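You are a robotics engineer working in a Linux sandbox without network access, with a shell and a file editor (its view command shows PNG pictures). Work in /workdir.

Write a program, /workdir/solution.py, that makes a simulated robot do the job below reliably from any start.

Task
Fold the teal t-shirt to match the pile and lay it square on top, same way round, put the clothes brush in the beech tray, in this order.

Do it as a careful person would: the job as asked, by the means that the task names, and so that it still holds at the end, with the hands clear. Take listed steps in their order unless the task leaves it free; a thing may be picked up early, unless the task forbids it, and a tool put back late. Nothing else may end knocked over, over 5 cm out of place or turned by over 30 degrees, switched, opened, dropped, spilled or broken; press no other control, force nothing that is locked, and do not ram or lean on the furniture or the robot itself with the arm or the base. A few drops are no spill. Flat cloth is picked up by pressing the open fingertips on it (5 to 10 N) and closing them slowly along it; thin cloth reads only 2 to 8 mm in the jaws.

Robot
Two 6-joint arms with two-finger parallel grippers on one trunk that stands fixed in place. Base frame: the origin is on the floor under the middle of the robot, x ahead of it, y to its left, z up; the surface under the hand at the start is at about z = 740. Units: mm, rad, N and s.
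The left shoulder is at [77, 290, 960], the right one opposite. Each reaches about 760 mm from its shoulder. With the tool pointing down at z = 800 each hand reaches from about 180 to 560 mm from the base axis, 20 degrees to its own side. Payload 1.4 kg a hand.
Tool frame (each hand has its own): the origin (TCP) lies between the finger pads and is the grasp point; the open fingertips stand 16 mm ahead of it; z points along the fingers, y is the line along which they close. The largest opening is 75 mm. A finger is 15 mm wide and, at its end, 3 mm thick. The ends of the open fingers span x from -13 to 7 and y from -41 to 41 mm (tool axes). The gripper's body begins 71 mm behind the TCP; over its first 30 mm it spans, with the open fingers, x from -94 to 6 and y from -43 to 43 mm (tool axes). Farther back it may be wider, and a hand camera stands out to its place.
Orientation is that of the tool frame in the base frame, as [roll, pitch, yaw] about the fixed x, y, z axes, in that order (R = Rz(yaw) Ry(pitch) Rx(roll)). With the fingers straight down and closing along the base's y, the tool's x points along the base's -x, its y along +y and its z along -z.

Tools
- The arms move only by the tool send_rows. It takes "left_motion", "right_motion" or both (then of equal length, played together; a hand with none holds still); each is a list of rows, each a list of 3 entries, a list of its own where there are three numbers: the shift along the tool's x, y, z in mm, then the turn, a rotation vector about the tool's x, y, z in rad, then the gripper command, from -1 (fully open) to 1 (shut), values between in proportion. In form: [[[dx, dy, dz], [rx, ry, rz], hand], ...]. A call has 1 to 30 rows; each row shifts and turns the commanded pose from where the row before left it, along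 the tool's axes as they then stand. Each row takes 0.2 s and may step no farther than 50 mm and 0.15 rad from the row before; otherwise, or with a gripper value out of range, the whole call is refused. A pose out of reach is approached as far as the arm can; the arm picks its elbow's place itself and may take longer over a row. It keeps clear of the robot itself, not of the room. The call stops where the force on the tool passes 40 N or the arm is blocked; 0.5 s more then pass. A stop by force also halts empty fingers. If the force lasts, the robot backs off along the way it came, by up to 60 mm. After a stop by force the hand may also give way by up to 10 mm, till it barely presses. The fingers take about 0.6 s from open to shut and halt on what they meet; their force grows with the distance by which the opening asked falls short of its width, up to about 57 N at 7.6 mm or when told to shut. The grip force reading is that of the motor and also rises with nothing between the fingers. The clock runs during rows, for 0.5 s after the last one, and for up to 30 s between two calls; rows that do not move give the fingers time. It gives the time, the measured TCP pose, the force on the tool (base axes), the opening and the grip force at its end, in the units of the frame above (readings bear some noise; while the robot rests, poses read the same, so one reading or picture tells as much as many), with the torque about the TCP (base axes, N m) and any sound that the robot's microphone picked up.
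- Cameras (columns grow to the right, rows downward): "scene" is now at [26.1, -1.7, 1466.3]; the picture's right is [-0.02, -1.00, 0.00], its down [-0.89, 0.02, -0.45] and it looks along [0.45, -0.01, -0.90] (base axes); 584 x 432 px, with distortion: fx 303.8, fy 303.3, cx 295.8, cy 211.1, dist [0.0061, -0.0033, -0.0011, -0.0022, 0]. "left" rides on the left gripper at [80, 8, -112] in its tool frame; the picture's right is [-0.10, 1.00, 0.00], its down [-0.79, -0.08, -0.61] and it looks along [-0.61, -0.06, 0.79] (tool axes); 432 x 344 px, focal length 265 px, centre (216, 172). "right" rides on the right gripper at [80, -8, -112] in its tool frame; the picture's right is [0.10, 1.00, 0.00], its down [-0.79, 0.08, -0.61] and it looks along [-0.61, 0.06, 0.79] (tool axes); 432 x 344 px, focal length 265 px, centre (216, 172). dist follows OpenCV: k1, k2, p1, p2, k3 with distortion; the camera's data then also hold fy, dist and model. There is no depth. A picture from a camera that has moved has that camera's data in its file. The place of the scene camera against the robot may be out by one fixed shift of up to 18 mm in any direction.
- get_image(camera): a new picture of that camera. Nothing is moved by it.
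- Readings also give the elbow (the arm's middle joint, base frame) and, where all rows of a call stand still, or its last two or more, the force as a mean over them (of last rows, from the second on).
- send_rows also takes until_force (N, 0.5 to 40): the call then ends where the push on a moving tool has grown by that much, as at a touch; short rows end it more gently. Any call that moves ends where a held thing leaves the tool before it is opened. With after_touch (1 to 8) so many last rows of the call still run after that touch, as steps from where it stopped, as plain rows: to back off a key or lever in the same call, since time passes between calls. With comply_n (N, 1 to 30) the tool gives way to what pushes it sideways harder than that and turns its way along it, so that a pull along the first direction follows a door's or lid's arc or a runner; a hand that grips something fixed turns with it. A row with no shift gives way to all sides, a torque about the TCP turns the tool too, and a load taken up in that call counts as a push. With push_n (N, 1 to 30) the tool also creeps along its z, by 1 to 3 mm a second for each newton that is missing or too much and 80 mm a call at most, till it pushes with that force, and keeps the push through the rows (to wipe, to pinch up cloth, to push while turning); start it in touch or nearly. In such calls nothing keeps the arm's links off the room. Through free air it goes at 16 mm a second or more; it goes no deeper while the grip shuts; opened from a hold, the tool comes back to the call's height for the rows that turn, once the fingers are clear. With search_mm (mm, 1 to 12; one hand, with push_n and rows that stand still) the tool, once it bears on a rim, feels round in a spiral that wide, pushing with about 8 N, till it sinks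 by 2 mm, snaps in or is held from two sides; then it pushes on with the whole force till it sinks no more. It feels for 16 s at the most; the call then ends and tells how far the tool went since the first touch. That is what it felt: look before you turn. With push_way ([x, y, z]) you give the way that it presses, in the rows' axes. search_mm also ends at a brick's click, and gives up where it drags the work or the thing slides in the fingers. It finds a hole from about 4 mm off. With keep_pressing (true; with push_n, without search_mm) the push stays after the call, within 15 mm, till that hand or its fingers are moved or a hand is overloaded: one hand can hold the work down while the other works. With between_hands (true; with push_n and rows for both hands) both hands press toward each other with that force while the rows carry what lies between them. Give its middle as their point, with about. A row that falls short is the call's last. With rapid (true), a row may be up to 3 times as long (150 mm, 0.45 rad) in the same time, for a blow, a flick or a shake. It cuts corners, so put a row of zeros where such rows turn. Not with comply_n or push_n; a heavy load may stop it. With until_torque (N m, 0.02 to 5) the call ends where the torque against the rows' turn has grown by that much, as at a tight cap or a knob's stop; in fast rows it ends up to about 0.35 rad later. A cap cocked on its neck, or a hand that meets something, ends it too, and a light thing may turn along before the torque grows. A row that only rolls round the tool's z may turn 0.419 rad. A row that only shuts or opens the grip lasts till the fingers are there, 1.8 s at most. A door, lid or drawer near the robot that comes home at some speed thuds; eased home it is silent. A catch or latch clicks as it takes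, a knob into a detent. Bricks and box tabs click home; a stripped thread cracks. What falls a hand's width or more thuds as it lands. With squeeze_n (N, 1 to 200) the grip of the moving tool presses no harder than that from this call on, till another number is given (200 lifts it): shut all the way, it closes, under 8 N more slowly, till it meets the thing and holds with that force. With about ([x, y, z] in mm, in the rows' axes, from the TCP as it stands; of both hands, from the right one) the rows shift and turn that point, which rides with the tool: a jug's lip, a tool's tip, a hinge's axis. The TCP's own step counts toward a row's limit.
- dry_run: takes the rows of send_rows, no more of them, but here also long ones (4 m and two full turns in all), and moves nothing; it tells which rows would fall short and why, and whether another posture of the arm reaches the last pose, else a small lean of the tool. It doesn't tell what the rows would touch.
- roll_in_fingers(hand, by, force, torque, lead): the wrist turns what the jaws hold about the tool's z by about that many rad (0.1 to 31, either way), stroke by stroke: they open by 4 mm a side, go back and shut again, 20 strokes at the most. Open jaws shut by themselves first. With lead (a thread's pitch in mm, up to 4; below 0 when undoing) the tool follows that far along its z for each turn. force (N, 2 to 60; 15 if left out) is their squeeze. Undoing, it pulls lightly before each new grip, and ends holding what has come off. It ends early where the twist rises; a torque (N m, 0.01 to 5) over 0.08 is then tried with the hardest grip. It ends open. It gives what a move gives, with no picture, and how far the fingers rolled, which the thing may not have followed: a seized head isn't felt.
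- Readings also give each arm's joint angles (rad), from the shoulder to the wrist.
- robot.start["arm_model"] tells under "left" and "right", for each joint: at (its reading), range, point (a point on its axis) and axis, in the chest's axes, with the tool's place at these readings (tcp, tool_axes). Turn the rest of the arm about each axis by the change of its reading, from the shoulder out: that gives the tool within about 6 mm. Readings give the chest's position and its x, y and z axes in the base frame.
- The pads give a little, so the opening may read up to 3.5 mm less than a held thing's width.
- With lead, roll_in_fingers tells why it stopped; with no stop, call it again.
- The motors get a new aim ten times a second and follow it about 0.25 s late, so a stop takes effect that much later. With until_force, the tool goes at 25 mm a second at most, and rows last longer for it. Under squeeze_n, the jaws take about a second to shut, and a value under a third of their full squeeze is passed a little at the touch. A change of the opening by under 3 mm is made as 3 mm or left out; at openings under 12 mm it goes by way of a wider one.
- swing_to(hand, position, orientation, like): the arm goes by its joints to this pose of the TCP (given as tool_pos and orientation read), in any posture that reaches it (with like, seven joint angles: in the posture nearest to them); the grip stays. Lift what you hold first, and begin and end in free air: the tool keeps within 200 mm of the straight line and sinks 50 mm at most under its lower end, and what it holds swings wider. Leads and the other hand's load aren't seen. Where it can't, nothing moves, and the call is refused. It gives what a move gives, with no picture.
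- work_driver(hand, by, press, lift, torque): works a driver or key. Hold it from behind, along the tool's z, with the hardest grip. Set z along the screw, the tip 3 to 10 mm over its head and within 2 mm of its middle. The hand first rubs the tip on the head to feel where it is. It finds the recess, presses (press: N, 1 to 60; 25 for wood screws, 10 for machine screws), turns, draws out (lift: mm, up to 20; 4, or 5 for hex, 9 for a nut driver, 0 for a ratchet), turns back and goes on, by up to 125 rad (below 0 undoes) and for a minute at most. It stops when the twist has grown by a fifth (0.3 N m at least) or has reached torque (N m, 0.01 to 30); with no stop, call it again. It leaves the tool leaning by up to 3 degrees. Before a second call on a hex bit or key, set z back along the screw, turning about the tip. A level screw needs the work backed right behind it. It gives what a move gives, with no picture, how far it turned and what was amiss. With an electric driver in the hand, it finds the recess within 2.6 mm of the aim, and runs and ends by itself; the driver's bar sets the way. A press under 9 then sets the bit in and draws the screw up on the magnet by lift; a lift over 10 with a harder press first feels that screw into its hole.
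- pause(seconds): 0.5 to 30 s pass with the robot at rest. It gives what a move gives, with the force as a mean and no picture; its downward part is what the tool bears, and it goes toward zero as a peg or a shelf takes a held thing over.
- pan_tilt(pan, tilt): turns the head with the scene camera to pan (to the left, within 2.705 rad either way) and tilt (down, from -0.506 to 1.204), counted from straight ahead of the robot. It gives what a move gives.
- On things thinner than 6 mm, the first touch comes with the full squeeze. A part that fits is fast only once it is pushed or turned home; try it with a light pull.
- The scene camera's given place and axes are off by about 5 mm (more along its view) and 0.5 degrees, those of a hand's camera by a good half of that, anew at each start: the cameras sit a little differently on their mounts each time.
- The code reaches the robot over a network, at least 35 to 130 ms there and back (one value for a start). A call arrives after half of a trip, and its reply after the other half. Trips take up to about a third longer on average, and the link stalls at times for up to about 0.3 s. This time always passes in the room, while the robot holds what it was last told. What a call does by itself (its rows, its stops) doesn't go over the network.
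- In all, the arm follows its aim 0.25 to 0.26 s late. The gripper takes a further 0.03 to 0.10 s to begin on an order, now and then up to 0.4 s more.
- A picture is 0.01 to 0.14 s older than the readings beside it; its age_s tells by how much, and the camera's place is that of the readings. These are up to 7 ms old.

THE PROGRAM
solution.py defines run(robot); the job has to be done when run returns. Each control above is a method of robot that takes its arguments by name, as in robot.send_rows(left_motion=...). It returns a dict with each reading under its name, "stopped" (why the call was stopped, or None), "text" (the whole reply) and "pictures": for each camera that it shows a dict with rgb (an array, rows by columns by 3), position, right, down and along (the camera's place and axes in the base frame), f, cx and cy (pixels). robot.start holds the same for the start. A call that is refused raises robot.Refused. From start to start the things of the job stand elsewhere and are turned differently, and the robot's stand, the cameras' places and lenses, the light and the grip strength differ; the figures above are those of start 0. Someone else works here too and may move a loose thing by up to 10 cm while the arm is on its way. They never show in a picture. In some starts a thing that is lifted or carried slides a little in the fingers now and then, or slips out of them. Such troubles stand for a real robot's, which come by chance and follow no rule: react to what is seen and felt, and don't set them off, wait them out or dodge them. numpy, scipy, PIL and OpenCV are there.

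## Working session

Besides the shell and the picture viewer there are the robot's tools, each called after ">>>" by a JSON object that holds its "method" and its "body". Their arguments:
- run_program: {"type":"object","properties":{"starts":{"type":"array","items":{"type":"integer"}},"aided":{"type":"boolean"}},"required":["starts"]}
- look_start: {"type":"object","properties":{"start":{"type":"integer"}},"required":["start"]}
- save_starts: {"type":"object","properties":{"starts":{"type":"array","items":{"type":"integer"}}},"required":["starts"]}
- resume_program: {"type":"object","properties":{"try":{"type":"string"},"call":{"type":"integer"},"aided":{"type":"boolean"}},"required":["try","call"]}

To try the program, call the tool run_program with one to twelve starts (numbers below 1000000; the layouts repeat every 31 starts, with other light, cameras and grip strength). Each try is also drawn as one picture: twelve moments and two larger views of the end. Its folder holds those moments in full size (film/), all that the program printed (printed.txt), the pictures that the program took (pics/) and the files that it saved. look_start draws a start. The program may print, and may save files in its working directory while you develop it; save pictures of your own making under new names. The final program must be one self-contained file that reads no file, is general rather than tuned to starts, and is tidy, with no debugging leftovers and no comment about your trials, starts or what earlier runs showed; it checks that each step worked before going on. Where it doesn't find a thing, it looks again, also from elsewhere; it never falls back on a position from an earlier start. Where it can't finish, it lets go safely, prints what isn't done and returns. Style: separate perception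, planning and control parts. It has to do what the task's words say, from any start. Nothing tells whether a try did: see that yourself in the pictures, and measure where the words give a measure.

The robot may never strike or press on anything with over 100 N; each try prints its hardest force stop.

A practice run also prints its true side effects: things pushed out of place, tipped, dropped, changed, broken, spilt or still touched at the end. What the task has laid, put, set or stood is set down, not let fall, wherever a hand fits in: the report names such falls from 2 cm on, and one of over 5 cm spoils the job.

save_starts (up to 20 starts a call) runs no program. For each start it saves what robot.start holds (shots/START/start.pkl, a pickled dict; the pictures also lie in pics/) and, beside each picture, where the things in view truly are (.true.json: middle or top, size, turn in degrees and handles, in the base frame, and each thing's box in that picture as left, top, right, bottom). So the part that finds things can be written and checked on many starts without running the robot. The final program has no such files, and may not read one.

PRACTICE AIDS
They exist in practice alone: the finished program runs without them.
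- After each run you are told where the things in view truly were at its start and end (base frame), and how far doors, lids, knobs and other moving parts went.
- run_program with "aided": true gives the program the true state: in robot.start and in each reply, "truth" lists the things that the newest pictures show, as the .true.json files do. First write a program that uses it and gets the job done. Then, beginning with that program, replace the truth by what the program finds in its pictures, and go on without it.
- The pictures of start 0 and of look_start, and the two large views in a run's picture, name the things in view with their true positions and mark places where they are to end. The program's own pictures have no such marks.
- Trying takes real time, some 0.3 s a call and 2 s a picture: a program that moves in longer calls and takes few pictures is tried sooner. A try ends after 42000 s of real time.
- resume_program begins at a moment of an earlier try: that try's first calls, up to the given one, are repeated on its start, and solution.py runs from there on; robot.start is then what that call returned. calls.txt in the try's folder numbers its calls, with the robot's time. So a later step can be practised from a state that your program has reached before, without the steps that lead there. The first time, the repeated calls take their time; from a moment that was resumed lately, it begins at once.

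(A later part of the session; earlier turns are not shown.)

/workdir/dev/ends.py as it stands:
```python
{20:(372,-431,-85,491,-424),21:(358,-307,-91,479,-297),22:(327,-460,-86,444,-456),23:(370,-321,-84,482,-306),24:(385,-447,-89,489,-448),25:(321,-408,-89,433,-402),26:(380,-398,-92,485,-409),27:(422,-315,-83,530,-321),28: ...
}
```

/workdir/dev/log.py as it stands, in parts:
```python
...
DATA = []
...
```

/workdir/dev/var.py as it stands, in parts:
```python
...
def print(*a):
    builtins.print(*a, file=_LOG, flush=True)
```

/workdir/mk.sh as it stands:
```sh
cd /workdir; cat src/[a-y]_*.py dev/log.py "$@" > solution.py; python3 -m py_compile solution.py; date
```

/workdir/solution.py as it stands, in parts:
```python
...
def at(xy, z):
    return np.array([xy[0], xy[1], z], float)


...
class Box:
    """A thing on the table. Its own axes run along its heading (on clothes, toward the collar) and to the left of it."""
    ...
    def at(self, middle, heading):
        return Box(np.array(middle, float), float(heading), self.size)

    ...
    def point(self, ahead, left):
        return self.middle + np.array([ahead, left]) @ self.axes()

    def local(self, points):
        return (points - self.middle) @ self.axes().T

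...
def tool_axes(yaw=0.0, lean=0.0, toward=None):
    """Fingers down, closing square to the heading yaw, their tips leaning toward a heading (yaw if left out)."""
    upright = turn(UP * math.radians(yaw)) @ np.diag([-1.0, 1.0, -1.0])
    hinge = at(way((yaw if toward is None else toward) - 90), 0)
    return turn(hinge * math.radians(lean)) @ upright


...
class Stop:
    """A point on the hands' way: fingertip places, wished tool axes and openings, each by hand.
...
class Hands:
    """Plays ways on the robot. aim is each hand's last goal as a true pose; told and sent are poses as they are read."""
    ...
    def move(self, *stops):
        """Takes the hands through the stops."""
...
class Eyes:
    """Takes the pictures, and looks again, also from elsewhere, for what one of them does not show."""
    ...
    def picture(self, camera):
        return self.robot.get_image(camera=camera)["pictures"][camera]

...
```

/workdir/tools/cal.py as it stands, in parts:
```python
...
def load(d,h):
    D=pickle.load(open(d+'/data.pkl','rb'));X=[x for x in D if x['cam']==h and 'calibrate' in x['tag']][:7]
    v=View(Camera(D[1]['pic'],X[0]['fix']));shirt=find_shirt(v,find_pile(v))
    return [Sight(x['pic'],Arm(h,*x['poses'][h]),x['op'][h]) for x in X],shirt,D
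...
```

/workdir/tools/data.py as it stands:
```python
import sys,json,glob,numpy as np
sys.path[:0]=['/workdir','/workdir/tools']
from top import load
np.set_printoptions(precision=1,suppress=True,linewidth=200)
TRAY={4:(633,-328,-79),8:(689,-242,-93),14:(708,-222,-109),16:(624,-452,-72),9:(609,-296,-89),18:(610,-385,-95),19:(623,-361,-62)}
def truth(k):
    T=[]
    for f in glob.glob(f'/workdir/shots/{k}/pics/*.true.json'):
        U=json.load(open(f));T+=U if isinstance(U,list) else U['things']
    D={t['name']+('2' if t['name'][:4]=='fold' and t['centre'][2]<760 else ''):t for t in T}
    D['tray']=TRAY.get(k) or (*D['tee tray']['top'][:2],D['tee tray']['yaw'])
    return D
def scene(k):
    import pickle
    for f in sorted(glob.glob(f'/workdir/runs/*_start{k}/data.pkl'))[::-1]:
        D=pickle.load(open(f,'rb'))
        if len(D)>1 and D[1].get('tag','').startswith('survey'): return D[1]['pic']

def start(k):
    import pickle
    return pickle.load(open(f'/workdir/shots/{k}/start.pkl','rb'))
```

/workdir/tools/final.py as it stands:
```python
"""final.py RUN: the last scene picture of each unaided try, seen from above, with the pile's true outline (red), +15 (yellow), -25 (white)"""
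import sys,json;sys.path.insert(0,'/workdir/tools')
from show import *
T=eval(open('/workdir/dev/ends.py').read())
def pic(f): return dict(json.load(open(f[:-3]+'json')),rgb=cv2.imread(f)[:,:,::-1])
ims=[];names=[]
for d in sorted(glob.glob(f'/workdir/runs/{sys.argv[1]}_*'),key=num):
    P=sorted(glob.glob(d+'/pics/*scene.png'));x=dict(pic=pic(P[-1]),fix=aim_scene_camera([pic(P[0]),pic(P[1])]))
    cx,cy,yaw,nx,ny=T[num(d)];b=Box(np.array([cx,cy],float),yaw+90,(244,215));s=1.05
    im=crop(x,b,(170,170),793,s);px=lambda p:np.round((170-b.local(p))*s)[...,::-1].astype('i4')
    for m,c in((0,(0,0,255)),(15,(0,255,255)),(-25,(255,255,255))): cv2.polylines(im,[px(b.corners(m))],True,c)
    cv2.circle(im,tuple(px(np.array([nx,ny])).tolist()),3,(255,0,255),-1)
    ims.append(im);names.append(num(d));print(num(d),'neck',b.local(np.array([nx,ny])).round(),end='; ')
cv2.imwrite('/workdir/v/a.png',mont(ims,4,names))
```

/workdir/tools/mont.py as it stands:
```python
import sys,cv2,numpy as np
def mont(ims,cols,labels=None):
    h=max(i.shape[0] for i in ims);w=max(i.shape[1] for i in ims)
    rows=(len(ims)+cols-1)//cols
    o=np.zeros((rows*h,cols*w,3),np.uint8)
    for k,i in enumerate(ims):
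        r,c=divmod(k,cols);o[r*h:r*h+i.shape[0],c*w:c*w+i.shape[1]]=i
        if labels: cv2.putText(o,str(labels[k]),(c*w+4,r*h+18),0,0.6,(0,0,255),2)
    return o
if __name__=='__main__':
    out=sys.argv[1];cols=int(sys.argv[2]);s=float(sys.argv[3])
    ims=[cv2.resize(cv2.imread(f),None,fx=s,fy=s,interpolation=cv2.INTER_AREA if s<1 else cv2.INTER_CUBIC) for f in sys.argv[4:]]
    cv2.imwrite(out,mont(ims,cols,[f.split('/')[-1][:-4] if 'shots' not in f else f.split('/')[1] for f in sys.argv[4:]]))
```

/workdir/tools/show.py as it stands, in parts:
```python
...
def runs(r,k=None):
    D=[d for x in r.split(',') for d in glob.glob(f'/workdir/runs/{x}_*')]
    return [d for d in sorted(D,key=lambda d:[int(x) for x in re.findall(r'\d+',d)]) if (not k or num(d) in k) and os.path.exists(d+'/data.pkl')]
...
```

View /workdir/v/a.png

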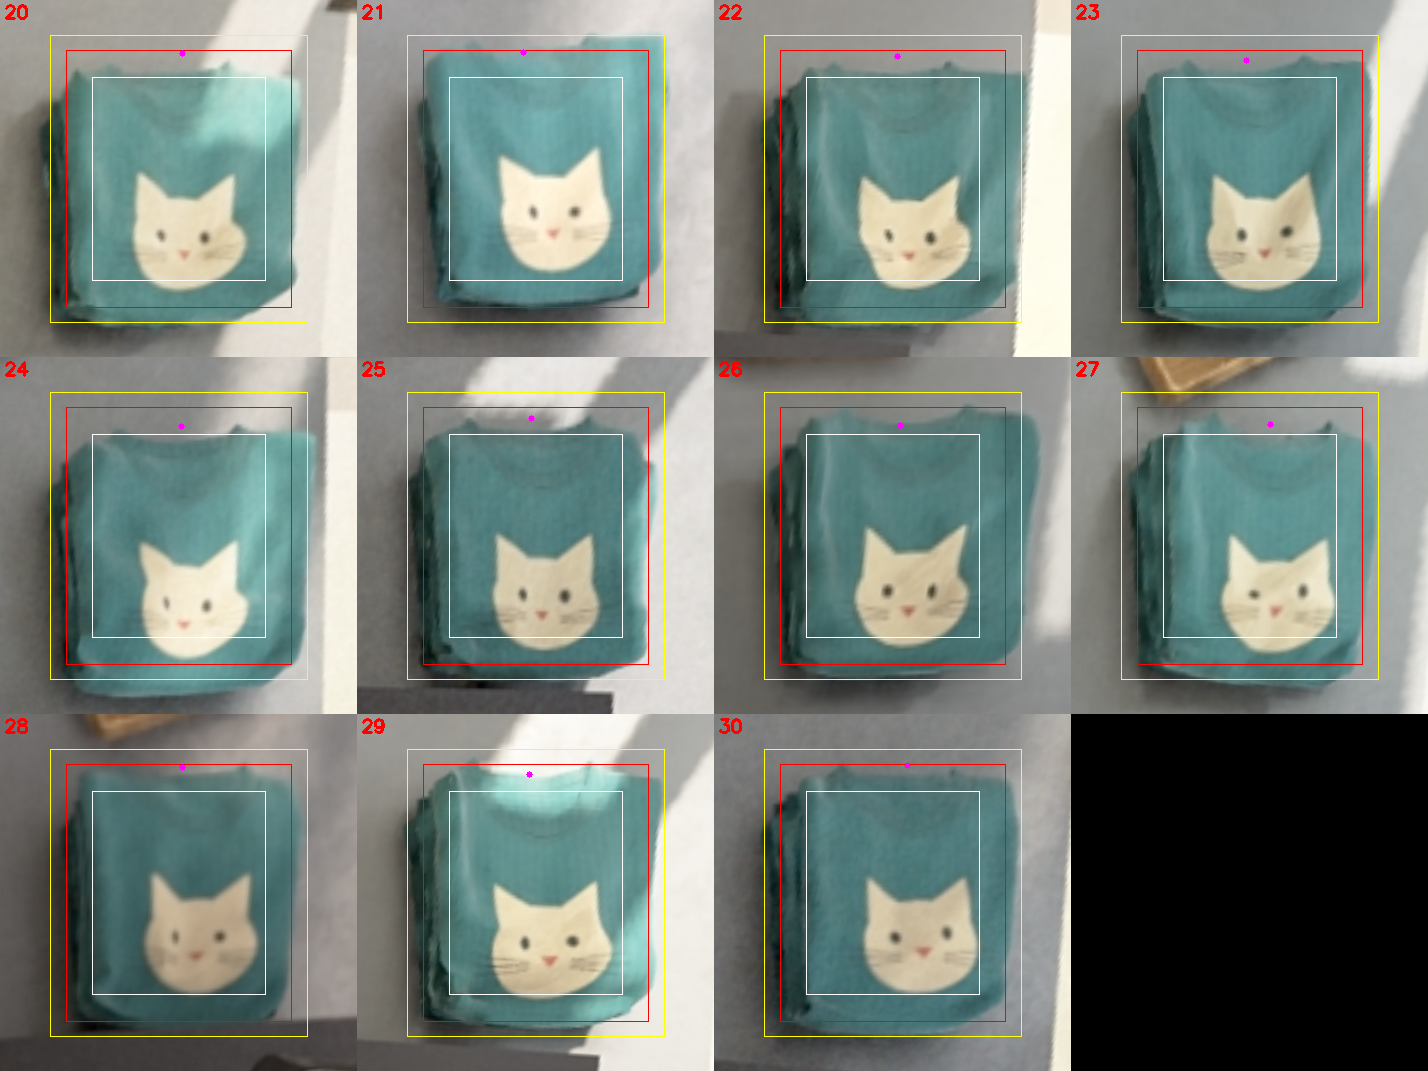

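```bash
cd /workdir; cp solution.py dev/final_073.py; md5sum solution.py; sed -i 's/pic(P\[0\]),pic(P\[1\])/pic(P[1]),pic(P[2])/' tools/final.py; python3 tools/final.py 073 >/dev/null; for k in 20 21 22 23 24 25 26 27 28 29 30; do tail -1 runs/073_start$k/calls.txt; done | paste -s
cat > dev/e37.py <<'EOF'

def run(robot):
    """measures the finished pile: true corners, and hand pictures from straight above each edge"""
    hands=Hands(robot);eyes=Eyes(robot,hands);eyes.picture('scene')
    def tb():
        T=[t for x in DATA for t in x['truth'] if t['name'][:4]=='fold'];t=max(T,key=lambda t:t['centre'][2])
        return Box(np.array(t['centre'][:2]),t['yaw']+90,(244,215)),t['centre'][2]
    b=tb()[0]
    for a,l in ((110,-115),(-115,-110),(-115,105),(110,105)):
        eye=at(b.point(a,l),1060);ax=tool_axes(0,30)
        tip=eye-ax@np.array([83,-8,-128.]);tip[0]=max(tip[0],300)
        hands.move(Stop({'right':tip},{'right':ax},75,pace=45,rows=2));eyes.picture('right')
    b,z=tb();t=next(t for t in DATA[0]['truth'] if t['name'].startswith('teal'))
    print('box',b.middle,b.heading,z,'corners',b.local(np.array(t['corners'])[:,:2]).round().tolist(),'neck',b.local(np.array(t['neck'][:2])).round(),'top',t['top_z'])
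EOF
sh mk.sh dev/e37.py
```

```text
0053cdfd9d5bfe60198f82a0086d5647  solution.py
146 291.6 s get_image	127 258.6 s get_image	137 277.2 s get_image	132 264.3 s get_image	141 294.5 s get_image	135 278.1 s get_image	137 282.6 s get_image	134 264.2 s get_image	136 277.3 s get_image	144 297.2 s get_image	137 279.0 s get_image
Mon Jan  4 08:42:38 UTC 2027
```

View /workdir/v/a.png

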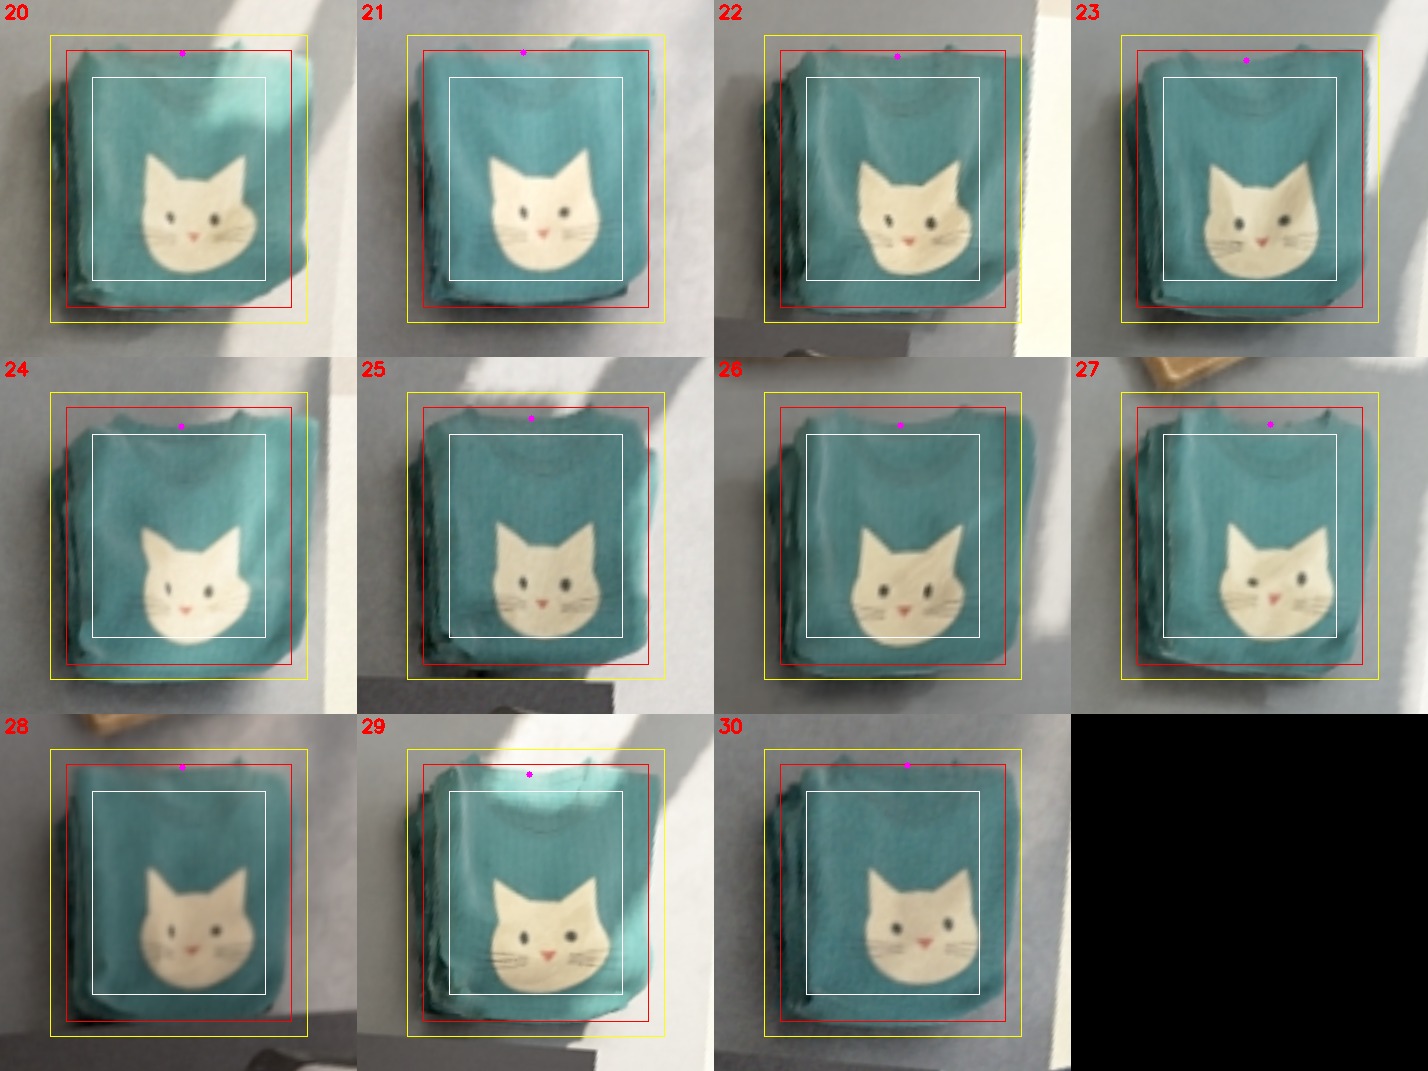

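>>> {"method": "resume_program", "body": {"try": "073_start26", "call": 137, "aided": true}}

```text
start 26: the program ran to its end; ended at 291 s after 9 calls; force stops 0; side effects: none; picture: runs/074_start26/film.png
truly, at the start (base frame, mm): teal t-shirt middle [506.0, 6.0, 747.0], its own corners (two of the hem, then the upper outer ends) [[349.0, 174.0, 742.0], [319.0, -109.0, 742.0], [530.0, -234.0, 742.0], [627.0, 227.0, 742.0]], the middle of its top edge [694.0, -30.0, 746.0], 67% lying open; clothes brush middle [466.0, 341.0, 756.0], turned -19.0 degrees; tee tray top [633.0, -349.0, 745.0], turned -90.0 degrees; folded teal t-shirt middle [361.0, -396.0, 771.0], turned -92.0 degrees; folded teal t-shirt middle [358.0, -395.0, 750.0], turned -94.0 degrees
truly, at the end (base frame, mm): teal t-shirt middle [361.0, -400.0, 792.0], its own corners (two of the hem, then the upper outer ends) [[468.0, -369.0, 790.0], [469.0, -456.0, 791.0], [404.0, -365.0, 790.0], [408.0, -452.0, 796.0]], the middle of its top edge [485.0, -409.0, 783.0], 29% lying open; clothes brush middle [636.0, -343.0, 761.0], turned 0.0 degrees; tee tray top [633.0, -349.0, 745.0], turned -90.0 degrees; beech tray middle [633.0, -349.0, 752.0], turned -90.0 degrees; folded teal t-shirt middle [380.0, -398.0, 750.0], turned -92.0 degrees; wheel knob middle [470.0, 480.0, 749.0], turned -90.0 degrees; yellow slider middle [472.0, 552.0, 757.0], turned -102.0 degrees
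box [ 378. -400.] -4.0 771.0 corners [[98.0, -110.0], [95.0, 97.0], [-125.0, 100.0], [-118.0, -90.0]] neck [107.  -2.] top 815.0
```

>>> {"method": "resume_program", "body": {"try": "073_start24", "call": 141, "aided": true}}

```text
start 24: the program ran to its end; ended at 303 s after 9 calls; force stops 0; side effects: none; picture: runs/075_start24/film.png
truly, at the start (base frame, mm): teal t-shirt middle [465.0, 0.0, 747.0], its own corners (two of the hem, then the upper outer ends) [[326.0, 183.0, 742.0], [267.0, -95.0, 742.0], [463.0, -242.0, 742.0], [608.0, 207.0, 742.0]], the middle of its top edge [648.0, -56.0, 746.0], 67% lying open; clothes brush middle [366.0, 350.0, 756.0], turned 39.0 degrees; tee tray top [683.0, -311.0, 745.0], turned -60.0 degrees; wheel knob middle [470.0, 480.0, 749.0], turned -90.0 degrees; folded teal t-shirt middle [364.0, -452.0, 771.0], turned -89.0 degrees; folded teal t-shirt middle [361.0, -448.0, 750.0], turned -91.0 degrees; yellow slider middle [472.0, 552.0, 757.0], turned -102.0 degrees
truly, at the end (base frame, mm): teal t-shirt middle [362.0, -449.0, 793.0], its own corners (two of the hem, then the upper outer ends) [[463.0, -408.0, 789.0], [468.0, -508.0, 790.0], [406.0, -411.0, 791.0], [421.0, -494.0, 795.0]], the middle of its top edge [489.0, -448.0, 783.0], 28% lying open; clothes brush middle [690.0, -316.0, 761.0], turned 37.0 degrees; tee tray top [683.0, -311.0, 745.0], turned -60.0 degrees; beech tray middle [683.0, -311.0, 752.0], turned -60.0 degrees; folded teal t-shirt middle [385.0, -447.0, 750.0], turned -89.0 degrees; wheel knob middle [470.0, 480.0, 749.0], turned -90.0 degrees; yellow slider middle [472.0, 552.0, 757.0], turned -102.0 degrees
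box [ 375. -451.] -2.0 771.0 corners [[-105.0, -95.0], [108.0, -99.0], [91.0, 112.0], [-127.0, 95.0]] neck [114.   7.] top 821.0
```

```bash
cd /workdir; python3 - <<'EOF'
import sys;sys.path.insert(0,'tools')
from show import *
ims=[]
for d in runs('074,075'):
    D=pickle.load(open(d+'/data.pkl','rb'))
    for x in D[1:]:
        im=(255*(np.array(x['pic']['rgb'])[:,:,::-1]/255)**.75).astype('u1');ims.append(cv2.resize(im,None,fx=.85,fy=.85));print(np.round(x['pic']['position']),end=' ')
cv2.imwrite('v/b.png',mont(ims,4))
EOF
```

```text
[ 467. -518. 1044.] [ 257. -501. 1062.] [ 268. -286. 1062.] [ 489. -305. 1057.] [ 466. -560. 1025.] [ 257. -556. 1060.] [ 264. -343. 1062.] [ 487. -350. 1053.] 
```

View /workdir/v/b.png

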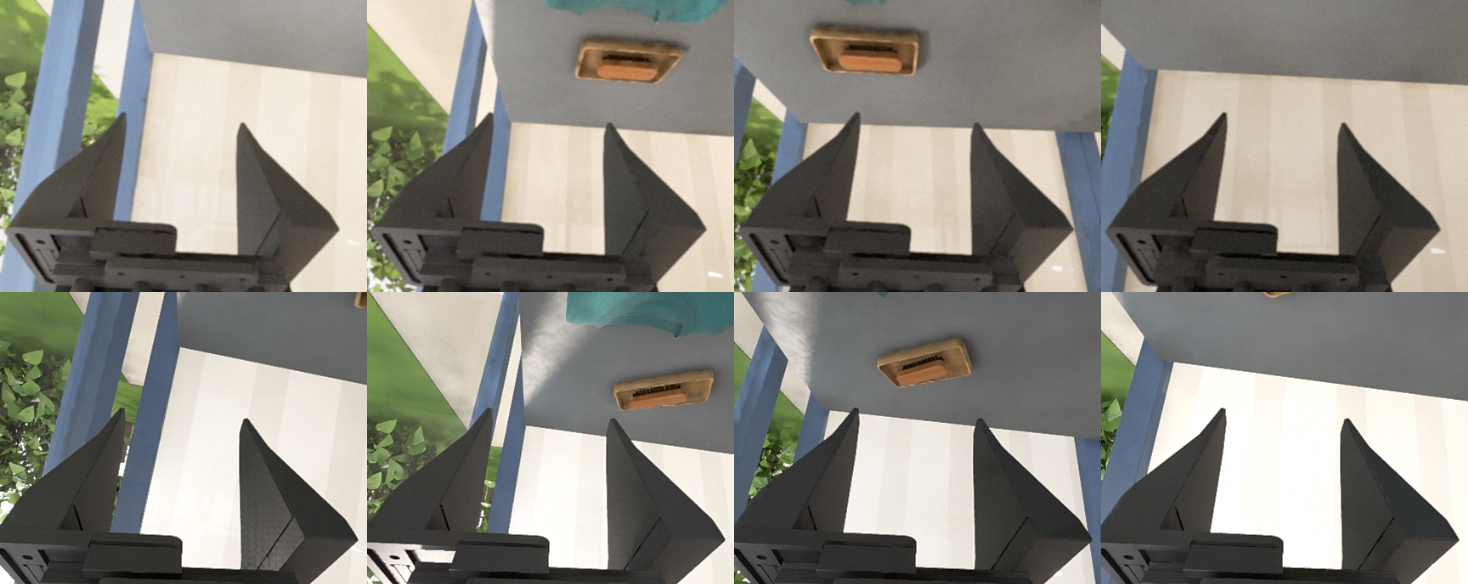

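```bash
cd /workdir && md5sum solution.py dev/final_073.py && cat dev/e37.py && cat mk.sh && ls -dt */ | head -20 && ls -dt tries/* 2>/dev/null | head -20; ls tools
```

```text
bb3292e3fffc4cd9a9af20bce5f6a3b5  solution.py
0053cdfd9d5bfe60198f82a0086d5647  dev/final_073.py

def run(robot):
    """measures the finished pile: true corners, and hand pictures from straight above each edge"""
    hands=Hands(robot);eyes=Eyes(robot,hands);eyes.picture('scene')
    def tb():
        T=[t for x in DATA for t in x['truth'] if t['name'][:4]=='fold'];t=max(T,key=lambda t:t['centre'][2])
        return Box(np.array(t['centre'][:2]),t['yaw']+90,(244,215)),t['centre'][2]
    b=tb()[0]
    for a,l in ((110,-115),(-115,-110),(-115,105),(110,105)):
        eye=at(b.point(a,l),1060);ax=tool_axes(0,30)
        tip=eye-ax@np.array([83,-8,-128.]);tip[0]=max(tip[0],300)
        hands.move(Stop({'right':tip},{'right':ax},75,pace=45,rows=2));eyes.picture('right')
    b,z=tb();t=next(t for t in DATA[0]['truth'] if t['name'].startswith('teal'))
    print('box',b.middle,b.heading,z,'corners',b.local(np.array(t['corners'])[:,:2]).round().tolist(),'neck',b.local(np.array(t['neck'][:2])).round(),'top',t['top_z'])
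cd /workdir; cat src/[a-y]_*.py dev/log.py "$@" > solution.py; python3 -m py_compile solution.py; date
runs/
__pycache__/
tools/
dev/
src/
shots/
v/
pics/
start0/
arch.py
arch2.py
arch3.py
arch4.py
berth.py
cal.py
calall.py
close.py
data.py
drag.py
ed.py
endp.py
fake.py
fake_more.py
final.py
fitc.py
fitg.py
fitg2.py
flip.py
flipseq.py
follow.py
ftray.py
gap.py
hem.py
hold.py
hover.py
lay.py
lg.sh
meanflip.py
mk1030.py
mkprobe.py
mkprobe2.py
mkprobe3.py
mont.py
neat.py
optflip.py
park.py
patseq.py
pics.py
plan_all.py
pool.py
pool2.py
pool3.py
pool4.py
probe.py
raw.py
reflip.py
reflip2.py
rep.py
res.py
scenes.py
seen.sh
seq.py
shirtplan.py
show.py
skim.py
steps.py
sum.py
sun.py
sun2.py
tab.py
top.py
topfit.py
topped.py
touch.py
waist.py
wid.py
wrap.py
```

>>> {"method": "resume_program", "body": {"try": "073_start20", "call": 146, "aided": true}}

```text
start 20: the program ran to its end; ended at 300 s after 9 calls; force stops 0; side effects: none; picture: runs/076_start20/film.png
truly, at the start (base frame, mm): teal t-shirt middle [434.0, -13.0, 747.0], its own corners (two of the hem, then the upper outer ends) [[270.0, 148.0, 742.0], [252.0, -136.0, 742.0], [468.0, -252.0, 743.0], [546.0, 212.0, 743.0]], the middle of its top edge [623.0, -41.0, 746.0], 67% lying open; clothes brush middle [512.0, 332.0, 756.0], turned 133.0 degrees; tee tray top [698.0, -334.0, 745.0], turned -93.0 degrees; folded teal t-shirt middle [361.0, -435.0, 771.0], turned -86.0 degrees; folded teal t-shirt middle [361.0, -429.0, 750.0], turned -88.0 degrees; beech tray middle [698.0, -334.0, 752.0], turned -93.0 degrees
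truly, at the end (base frame, mm): teal t-shirt middle [365.0, -432.0, 793.0], its own corners (two of the hem, then the upper outer ends) [[459.0, -397.0, 791.0], [467.0, -485.0, 789.0], [409.0, -388.0, 791.0], [428.0, -470.0, 794.0]], the middle of its top edge [491.0, -424.0, 782.0], 29% lying open; clothes brush middle [691.0, -319.0, 761.0], turned 178.0 degrees; tee tray top [697.0, -334.0, 745.0], turned -93.0 degrees; beech tray middle [697.0, -334.0, 752.0], turned -93.0 degrees; folded teal t-shirt middle [372.0, -431.0, 771.0], turned -85.0 degrees; folded teal t-shirt middle [380.0, -425.0, 750.0], turned -85.0 degrees; wheel knob middle [470.0, 480.0, 749.0], turned -90.0 degrees; yellow slider middle [472.0, 552.0, 757.0], turned -102.0 degrees
box [ 372. -431.] 5.0 771.0 corners [[-100.0, -93.0], [106.0, -116.0], [114.0, 96.0], [-113.0, 102.0]] neck [119.  -3.] top 819.0
```

>>> {"method": "resume_program", "body": {"try": "073_start22", "call": 137, "aided": true}}

```text
start 22: the program ran to its end; ended at 285 s after 9 calls; force stops 0; side effects: none; picture: runs/077_start22/film.png
truly, at the start (base frame, mm): teal t-shirt middle [428.0, -7.0, 747.0], its own corners (two of the hem, then the upper outer ends) [[277.0, 167.0, 742.0], [237.0, -115.0, 742.0], [443.0, -248.0, 742.0], [557.0, 209.0, 742.0]], the middle of its top edge [614.0, -50.0, 746.0], 66% lying open; clothes brush middle [361.0, 375.0, 756.0], turned -89.0 degrees; tee tray top [619.0, -286.0, 745.0], turned -57.0 degrees; folded teal t-shirt middle [312.0, -463.0, 771.0], turned -85.0 degrees; folded teal t-shirt middle [312.0, -456.0, 750.0], turned -88.0 degrees
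truly, at the end (base frame, mm): teal t-shirt middle [318.0, -462.0, 793.0], its own corners (two of the hem, then the upper outer ends) [[414.0, -417.0, 789.0], [420.0, -520.0, 790.0], [369.0, -421.0, 791.0], [370.0, -510.0, 800.0]], the middle of its top edge [444.0, -456.0, 783.0], 29% lying open; clothes brush middle [618.0, -287.0, 761.0], turned -150.0 degrees; tee tray top [619.0, -286.0, 745.0], turned -57.0 degrees; beech tray middle [619.0, -286.0, 752.0], turned -57.0 degrees; folded teal t-shirt middle [327.0, -460.0, 771.0], turned -86.0 degrees; folded teal t-shirt middle [335.0, -455.0, 750.0], turned -87.0 degrees; wheel knob middle [420.0, 480.0, 749.0], turned -90.0 degrees; yellow slider middle [422.0, 552.0, 757.0], turned -102.0 degrees
box [ 327. -460.] 4.0 771.0 corners [[-115.0, -84.0], [107.0, -114.0], [111.0, 92.0], [-123.0, 94.0]] neck [117.  -4.] top 816.0
```

```bash
cd /workdir && for s in 20 21 22 23 24 25 26 27 28 29 30; do echo -n "$s: "; tail -n 1 runs/073_start$s/calls.txt | cut -c1-150; done; cat runs/074*/printed.txt runs/075*/printed.txt | grep box
```

```text
20: 146 291.6 s get_image
21: 127 258.6 s get_image
22: 137 277.2 s get_image
23: 132 264.3 s get_image
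24: 141 294.5 s get_image
25: 135 278.1 s get_image
26: 137 282.6 s get_image
27: 134 264.2 s get_image
28: 136 277.3 s get_image
29: 144 297.2 s get_image
30: 137 279.0 s get_image
box [ 378. -400.] -4.0 771.0 corners [[98.0, -110.0], [95.0, 97.0], [-125.0, 100.0], [-118.0, -90.0]] neck [107.  -2.] top 815.0
box [ 375. -451.] -2.0 771.0 corners [[-105.0, -95.0], [108.0, -99.0], [91.0, 112.0], [-127.0, 95.0]] neck [114.   7.] top 821.0
```

>>> {"method": "resume_program", "body": {"try": "073_start21", "call": 127, "aided": true}}

```text
start 21: the program ran to its end; ended at 266 s after 9 calls; force stops 0; side effects: none; picture: runs/078_start21/film.png
truly, at the start (base frame, mm): teal t-shirt middle [434.0, 87.0, 747.0], its own corners (two of the hem, then the upper outer ends) [[271.0, 248.0, 742.0], [252.0, -36.0, 742.0], [468.0, -152.0, 743.0], [546.0, 312.0, 743.0]], the middle of its top edge [623.0, 59.0, 746.0], 67% lying open; clothes brush middle [417.0, 401.0, 756.0], turned 104.0 degrees; folded teal t-shirt middle [356.0, -306.0, 771.0], turned -90.0 degrees; folded teal t-shirt middle [353.0, -303.0, 750.0], turned -92.0 degrees; beech tray middle [657.0, -254.0, 752.0], turned -97.0 degrees; wheel knob middle [470.0, 580.0, 749.0], turned -90.0 degrees
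truly, at the end (base frame, mm): teal t-shirt middle [360.0, -306.0, 793.0], its own corners (two of the hem, then the upper outer ends) [[463.0, -284.0, 791.0], [466.0, -368.0, 789.0], [418.0, -255.0, 791.0], [415.0, -358.0, 801.0]], the middle of its top edge [479.0, -297.0, 783.0], 28% lying open; clothes brush middle [658.0, -255.0, 761.0], turned -11.0 degrees; tee tray top [657.0, -254.0, 745.0], turned -97.0 degrees; beech tray middle [657.0, -254.0, 752.0], turned -97.0 degrees; folded teal t-shirt middle [358.0, -307.0, 771.0], turned -91.0 degrees; folded teal t-shirt middle [371.0, -303.0, 750.0], turned -89.0 degrees; wheel knob middle [470.0, 580.0, 749.0], turned -90.0 degrees
box [ 358. -307.] -1.0 771.0 corners [[-93.0, -96.0], [120.0, -99.0], [105.0, 111.0], [-111.0, 91.0]] neck [121.  12.] top 814.0
```

>>> {"method": "resume_program", "body": {"try": "073_start23", "call": 132, "aided": true}}

```text
start 23: the program ran to its end; ended at 272 s after 9 calls; force stops 0; side effects: none; picture: runs/079_start23/film.png
truly, at the start (base frame, mm): teal t-shirt middle [432.0, 102.0, 747.0], its own corners (two of the hem, then the upper outer ends) [[263.0, 257.0, 742.0], [254.0, -28.0, 742.0], [474.0, -136.0, 742.0], [536.0, 331.0, 742.0]], the middle of its top edge [622.0, 80.0, 746.0], 67% lying open; clothes brush middle [494.0, 423.0, 756.0], turned -167.0 degrees; folded teal t-shirt middle [363.0, -323.0, 771.0], turned -86.0 degrees; folded teal t-shirt middle [362.0, -317.0, 750.0], turned -89.0 degrees
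truly, at the end (base frame, mm): teal t-shirt middle [358.0, -327.0, 793.0], its own corners (two of the hem, then the upper outer ends) [[459.0, -297.0, 789.0], [457.0, -376.0, 789.0], [402.0, -264.0, 791.0], [419.0, -383.0, 801.0]], the middle of its top edge [482.0, -306.0, 783.0], 27% lying open; clothes brush middle [704.0, -268.0, 761.0], turned 149.0 degrees; tee tray top [694.0, -276.0, 745.0], turned -117.0 degrees; beech tray middle [694.0, -276.0, 752.0], turned -117.0 degrees; folded teal t-shirt middle [370.0, -321.0, 771.0], turned -84.0 degrees; folded teal t-shirt middle [377.0, -314.0, 750.0], turned -85.0 degrees; wheel knob middle [470.0, 580.0, 749.0], turned -90.0 degrees
box [ 370. -321.] 6.0 771.0 corners [[-115.0, -79.0], [112.0, -96.0], [101.0, 103.0], [-120.0, 94.0]] neck [113.   3.] top 816.0
```

>>> {"method": "resume_program", "body": {"try": "073_start25", "call": 135, "aided": true}}

```text
start 25: the program ran to its end; ended at 286 s after 9 calls; force stops 0; side effects: none; picture: runs/080_start25/film.png
truly, at the start (base frame, mm): teal t-shirt middle [384.0, -13.0, 747.0], its own corners (two of the hem, then the upper outer ends) [[220.0, 148.0, 742.0], [202.0, -136.0, 742.0], [418.0, -252.0, 743.0], [496.0, 212.0, 743.0]], the middle of its top edge [573.0, -41.0, 746.0], 67% lying open; clothes brush middle [384.0, 253.0, 756.0], turned -109.0 degrees; tee tray top [626.0, -306.0, 745.0], turned -69.0 degrees; folded teal t-shirt middle [304.0, -410.0, 771.0], turned -86.0 degrees; folded teal t-shirt middle [304.0, -405.0, 750.0], turned -89.0 degrees; wheel knob middle [420.0, 480.0, 749.0], turned -90.0 degrees
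truly, at the end (base frame, mm): teal t-shirt middle [305.0, -405.0, 793.0], its own corners (two of the hem, then the upper outer ends) [[409.0, -385.0, 791.0], [411.0, -475.0, 789.0], [342.0, -334.0, 793.0], [358.0, -465.0, 795.0]], the middle of its top edge [433.0, -402.0, 783.0], 28% lying open; clothes brush middle [629.0, -315.0, 761.0], turned -156.0 degrees; tee tray top [626.0, -306.0, 745.0], turned -69.0 degrees; beech tray middle [626.0, -306.0, 752.0], turned -69.0 degrees; folded teal t-shirt middle [321.0, -408.0, 771.0], turned -89.0 degrees; folded teal t-shirt middle [326.0, -406.0, 750.0], turned -90.0 degrees; wheel knob middle [420.0, 480.0, 749.0], turned -90.0 degrees; yellow slider middle [422.0, 552.0, 757.0], turned -102.0 degrees
box [ 321. -408.] 1.0 771.0 corners [[-109.0, -87.0], [108.0, -91.0], [100.0, 106.0], [-116.0, 97.0]] neck [112.   4.] top 818.0
```

>>> {"method": "resume_program", "body": {"try": "073_start27", "call": 134, "aided": true}}

```text
start 27: the program ran to its end; ended at 273 s after 9 calls; force stops 0; side effects: none; picture: runs/081_start27/film.png
truly, at the start (base frame, mm): teal t-shirt middle [500.0, 78.0, 747.0], its own corners (two of the hem, then the upper outer ends) [[335.0, 238.0, 742.0], [319.0, -46.0, 742.0], [535.0, -161.0, 742.0], [611.0, 304.0, 742.0]], the middle of its top edge [690.0, 51.0, 746.0], 66% lying open; clothes brush middle [474.0, 407.0, 756.0], turned 151.0 degrees; tee tray top [668.0, -283.0, 745.0], turned -56.0 degrees; folded teal t-shirt middle [410.0, -311.0, 771.0], turned -89.0 degrees; folded teal t-shirt middle [408.0, -308.0, 750.0], turned -91.0 degrees; beech tray middle [668.0, -283.0, 752.0], turned -56.0 degrees
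truly, at the end (base frame, mm): teal t-shirt middle [411.0, -323.0, 794.0], its own corners (two of the hem, then the upper outer ends) [[525.0, -273.0, 786.0], [510.0, -336.0, 795.0], [455.0, -253.0, 791.0], [468.0, -382.0, 796.0]], the middle of its top edge [530.0, -321.0, 784.0], 27% lying open; clothes brush middle [676.0, -292.0, 761.0], turned 41.0 degrees; tee tray top [668.0, -283.0, 745.0], turned -56.0 degrees; beech tray middle [668.0, -283.0, 752.0], turned -56.0 degrees; folded teal t-shirt middle [422.0, -315.0, 771.0], turned -83.0 degrees; folded teal t-shirt middle [433.0, -309.0, 750.0], turned -84.0 degrees
box [ 422. -315.] 7.0 771.0 corners [[-125.0, -82.0], [99.0, -114.0], [98.0, 94.0], [-115.0, 84.0]] neck [106. -19.] top 817.0
```

>>> {"method": "resume_program", "body": {"try": "073_start28", "call": 136, "aided": true}}

```text
start 28: the program ran to its end; ended at 285 s after 9 calls; force stops 0; side effects: none; picture: runs/082_start28/film.png
truly, at the start (base frame, mm): teal t-shirt middle [405.0, 82.0, 747.0], its own corners (two of the hem, then the upper outer ends) [[248.0, 250.0, 742.0], [218.0, -33.0, 742.0], [428.0, -158.0, 742.0], [526.0, 303.0, 742.0]], the middle of its top edge [593.0, 46.0, 746.0], 66% lying open; clothes brush middle [382.0, 412.0, 756.0], turned -126.0 degrees; tee tray top [551.0, -325.0, 745.0], turned -76.0 degrees; wheel knob middle [420.0, 580.0, 749.0], turned -90.0 degrees; yellow slider middle [422.0, 652.0, 757.0], turned -102.0 degrees; red slider middle [422.0, 735.0, 757.0], turned -82.0 degrees; folded teal t-shirt middle [308.0, -296.0, 771.0], turned -93.0 degrees; stop peg middle [495.0, 680.0, 755.0], turned -90.0 degrees; folded teal t-shirt middle [305.0, -295.0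, 750.0], turned -95.0 degrees; blue slider middle [422.0, 818.0, 757.0], turned -85.0 degrees; treat wheel middle [520.0, 780.0, 749.0], turned -90.0 degrees; beech tray middle [551.0, -325.0, 752.0], turned -76.0 degrees
truly, at the end (base frame, mm): teal t-shirt middle [295.0, -302.0, 794.0], its own corners (two of the hem, then the upper outer ends) [[399.0, -283.0, 790.0], [381.0, -369.0, 791.0], [347.0, -241.0, 791.0], [344.0, -366.0, 801.0]], the middle of its top edge [421.0, -317.0, 782.0], 27% lying open; clothes brush middle [551.0, -333.0, 761.0], turned -166.0 degrees; tee tray top [551.0, -325.0, 745.0], turned -76.0 degrees; beech tray middle [551.0, -325.0, 752.0], turned -76.0 degrees; folded teal t-shirt middle [302.0, -305.0, 771.0], turned -94.0 degrees; folded teal t-shirt middle [307.0, -306.0, 750.0], turned -94.0 degrees; wheel knob middle [420.0, 580.0, 749.0], turned -90.0 degrees
box [ 302. -305.] -4.0 771.0 corners [[114.0, -98.0], [109.0, 104.0], [-114.0, 94.0], [-120.0, -73.0]] neck [120.  -4.] top 816.0
```

>>> {"method": "resume_program", "body": {"try": "073_start29", "call": 144, "aided": true}}

```text
start 29: the program ran to its end; ended at 305 s after 9 calls; force stops 0; side effects: none; picture: runs/083_start29/film.png
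truly, at the start (base frame, mm): teal t-shirt middle [402.0, -9.0, 747.0], its own corners (two of the hem, then the upper outer ends) [[227.0, 139.0, 742.0], [230.0, -146.0, 742.0], [454.0, -246.0, 742.0], [497.0, 224.0, 742.0]], the middle of its top edge [593.0, -24.0, 746.0], 67% lying open; clothes brush middle [309.0, 301.0, 756.0], turned 12.0 degrees; tee tray top [643.0, -359.0, 745.0], turned -119.0 degrees; folded teal t-shirt middle [315.0, -422.0, 771.0], turned -87.0 degrees; folded teal t-shirt middle [314.0, -417.0, 750.0], turned -89.0 degrees
truly, at the end (base frame, mm): teal t-shirt middle [322.0, -413.0, 794.0], its own corners (two of the hem, then the upper outer ends) [[429.0, -390.0, 789.0], [432.0, -450.0, 789.0], [370.0, -358.0, 791.0], [373.0, -469.0, 795.0]], the middle of its top edge [438.0, -403.0, 788.0], 26% lying open; clothes brush middle [646.0, -347.0, 761.0], turned 155.0 degrees; tee tray top [643.0, -359.0, 745.0], turned -119.0 degrees; beech tray middle [643.0, -359.0, 752.0], turned -119.0 degrees; folded teal t-shirt middle [326.0, -417.0, 771.0], turned -86.0 degrees; folded teal t-shirt middle [336.0, -412.0, 750.0], turned -86.0 degrees; wheel knob middle [420.0, 480.0, 749.0], turned -90.0 degrees; yellow slider middle [422.0, 552.0, 757.0], turned -102.0 degrees
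box [ 326. -417.] 4.0 771.0 corners [[-95.0, -92.0], [102.0, -106.0], [99.0, 102.0], [-108.0, 97.0]] neck [113.   6.] top 819.0
```

>>> {"method": "resume_program", "body": {"try": "073_start30", "call": 137, "aided": true}}

```text
start 30: the program ran to its end; ended at 287 s after 9 calls; force stops 0; side effects: none; picture: runs/084_start30/film.png
truly, at the start (base frame, mm): teal t-shirt middle [414.0, 3.0, 747.0], its own corners (two of the hem, then the upper outer ends) [[250.0, 164.0, 742.0], [232.0, -120.0, 742.0], [448.0, -236.0, 742.0], [526.0, 228.0, 742.0]], the middle of its top edge [603.0, -25.0, 746.0], 66% lying open; clothes brush middle [545.0, 258.0, 756.0], turned 91.0 degrees; tee tray top [684.0, -293.0, 745.0], turned -94.0 degrees; wheel knob middle [470.0, 480.0, 749.0], turned -90.0 degrees; yellow slider middle [472.0, 552.0, 757.0], turned -102.0 degrees; red slider middle [472.0, 635.0, 757.0], turned -82.0 degrees; stop peg middle [545.0, 580.0, 755.0], turned -90.0 degrees; folded teal t-shirt middle [351.0, -429.0, 771.0], turned -87.0 degrees; folded teal t-shirt middle [349.0, -424.0, 750.0], turned -90.0 degrees; blue slider middle [472.0, 718.0, 757.0], turned -85.0 degrees; treat wheel middle [570.0, 680.0, 749.0], turned -90.0 degrees
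truly, at the end (base frame, mm): teal t-shirt middle [338.0, -428.0, 794.0], its own corners (two of the hem, then the upper outer ends) [[429.0, -384.0, 789.0], [442.0, -455.0, 786.0], [391.0, -362.0, 791.0], [385.0, -489.0, 796.0]], the middle of its top edge [468.0, -427.0, 783.0], 28% lying open; clothes brush middle [683.0, -298.0, 761.0], turned -2.0 degrees; tee tray top [684.0, -293.0, 745.0], turned -94.0 degrees; beech tray middle [684.0, -293.0, 752.0], turned -94.0 degrees; folded teal t-shirt middle [346.0, -424.0, 771.0], turned -85.0 degrees; folded teal t-shirt middle [355.0, -419.0, 750.0], turned -86.0 degrees; wheel knob middle [470.0, 480.0, 749.0], turned -90.0 degrees; yellow slider middle [472.0, 552.0, 757.0], turned -102.0 degrees
box [ 346. -424.] 5.0 771.0 corners [[-103.0, -88.0], [112.0, -114.0], [115.0, 84.0], [-118.0, 96.0]] neck [121. -14.] top 818.0
```

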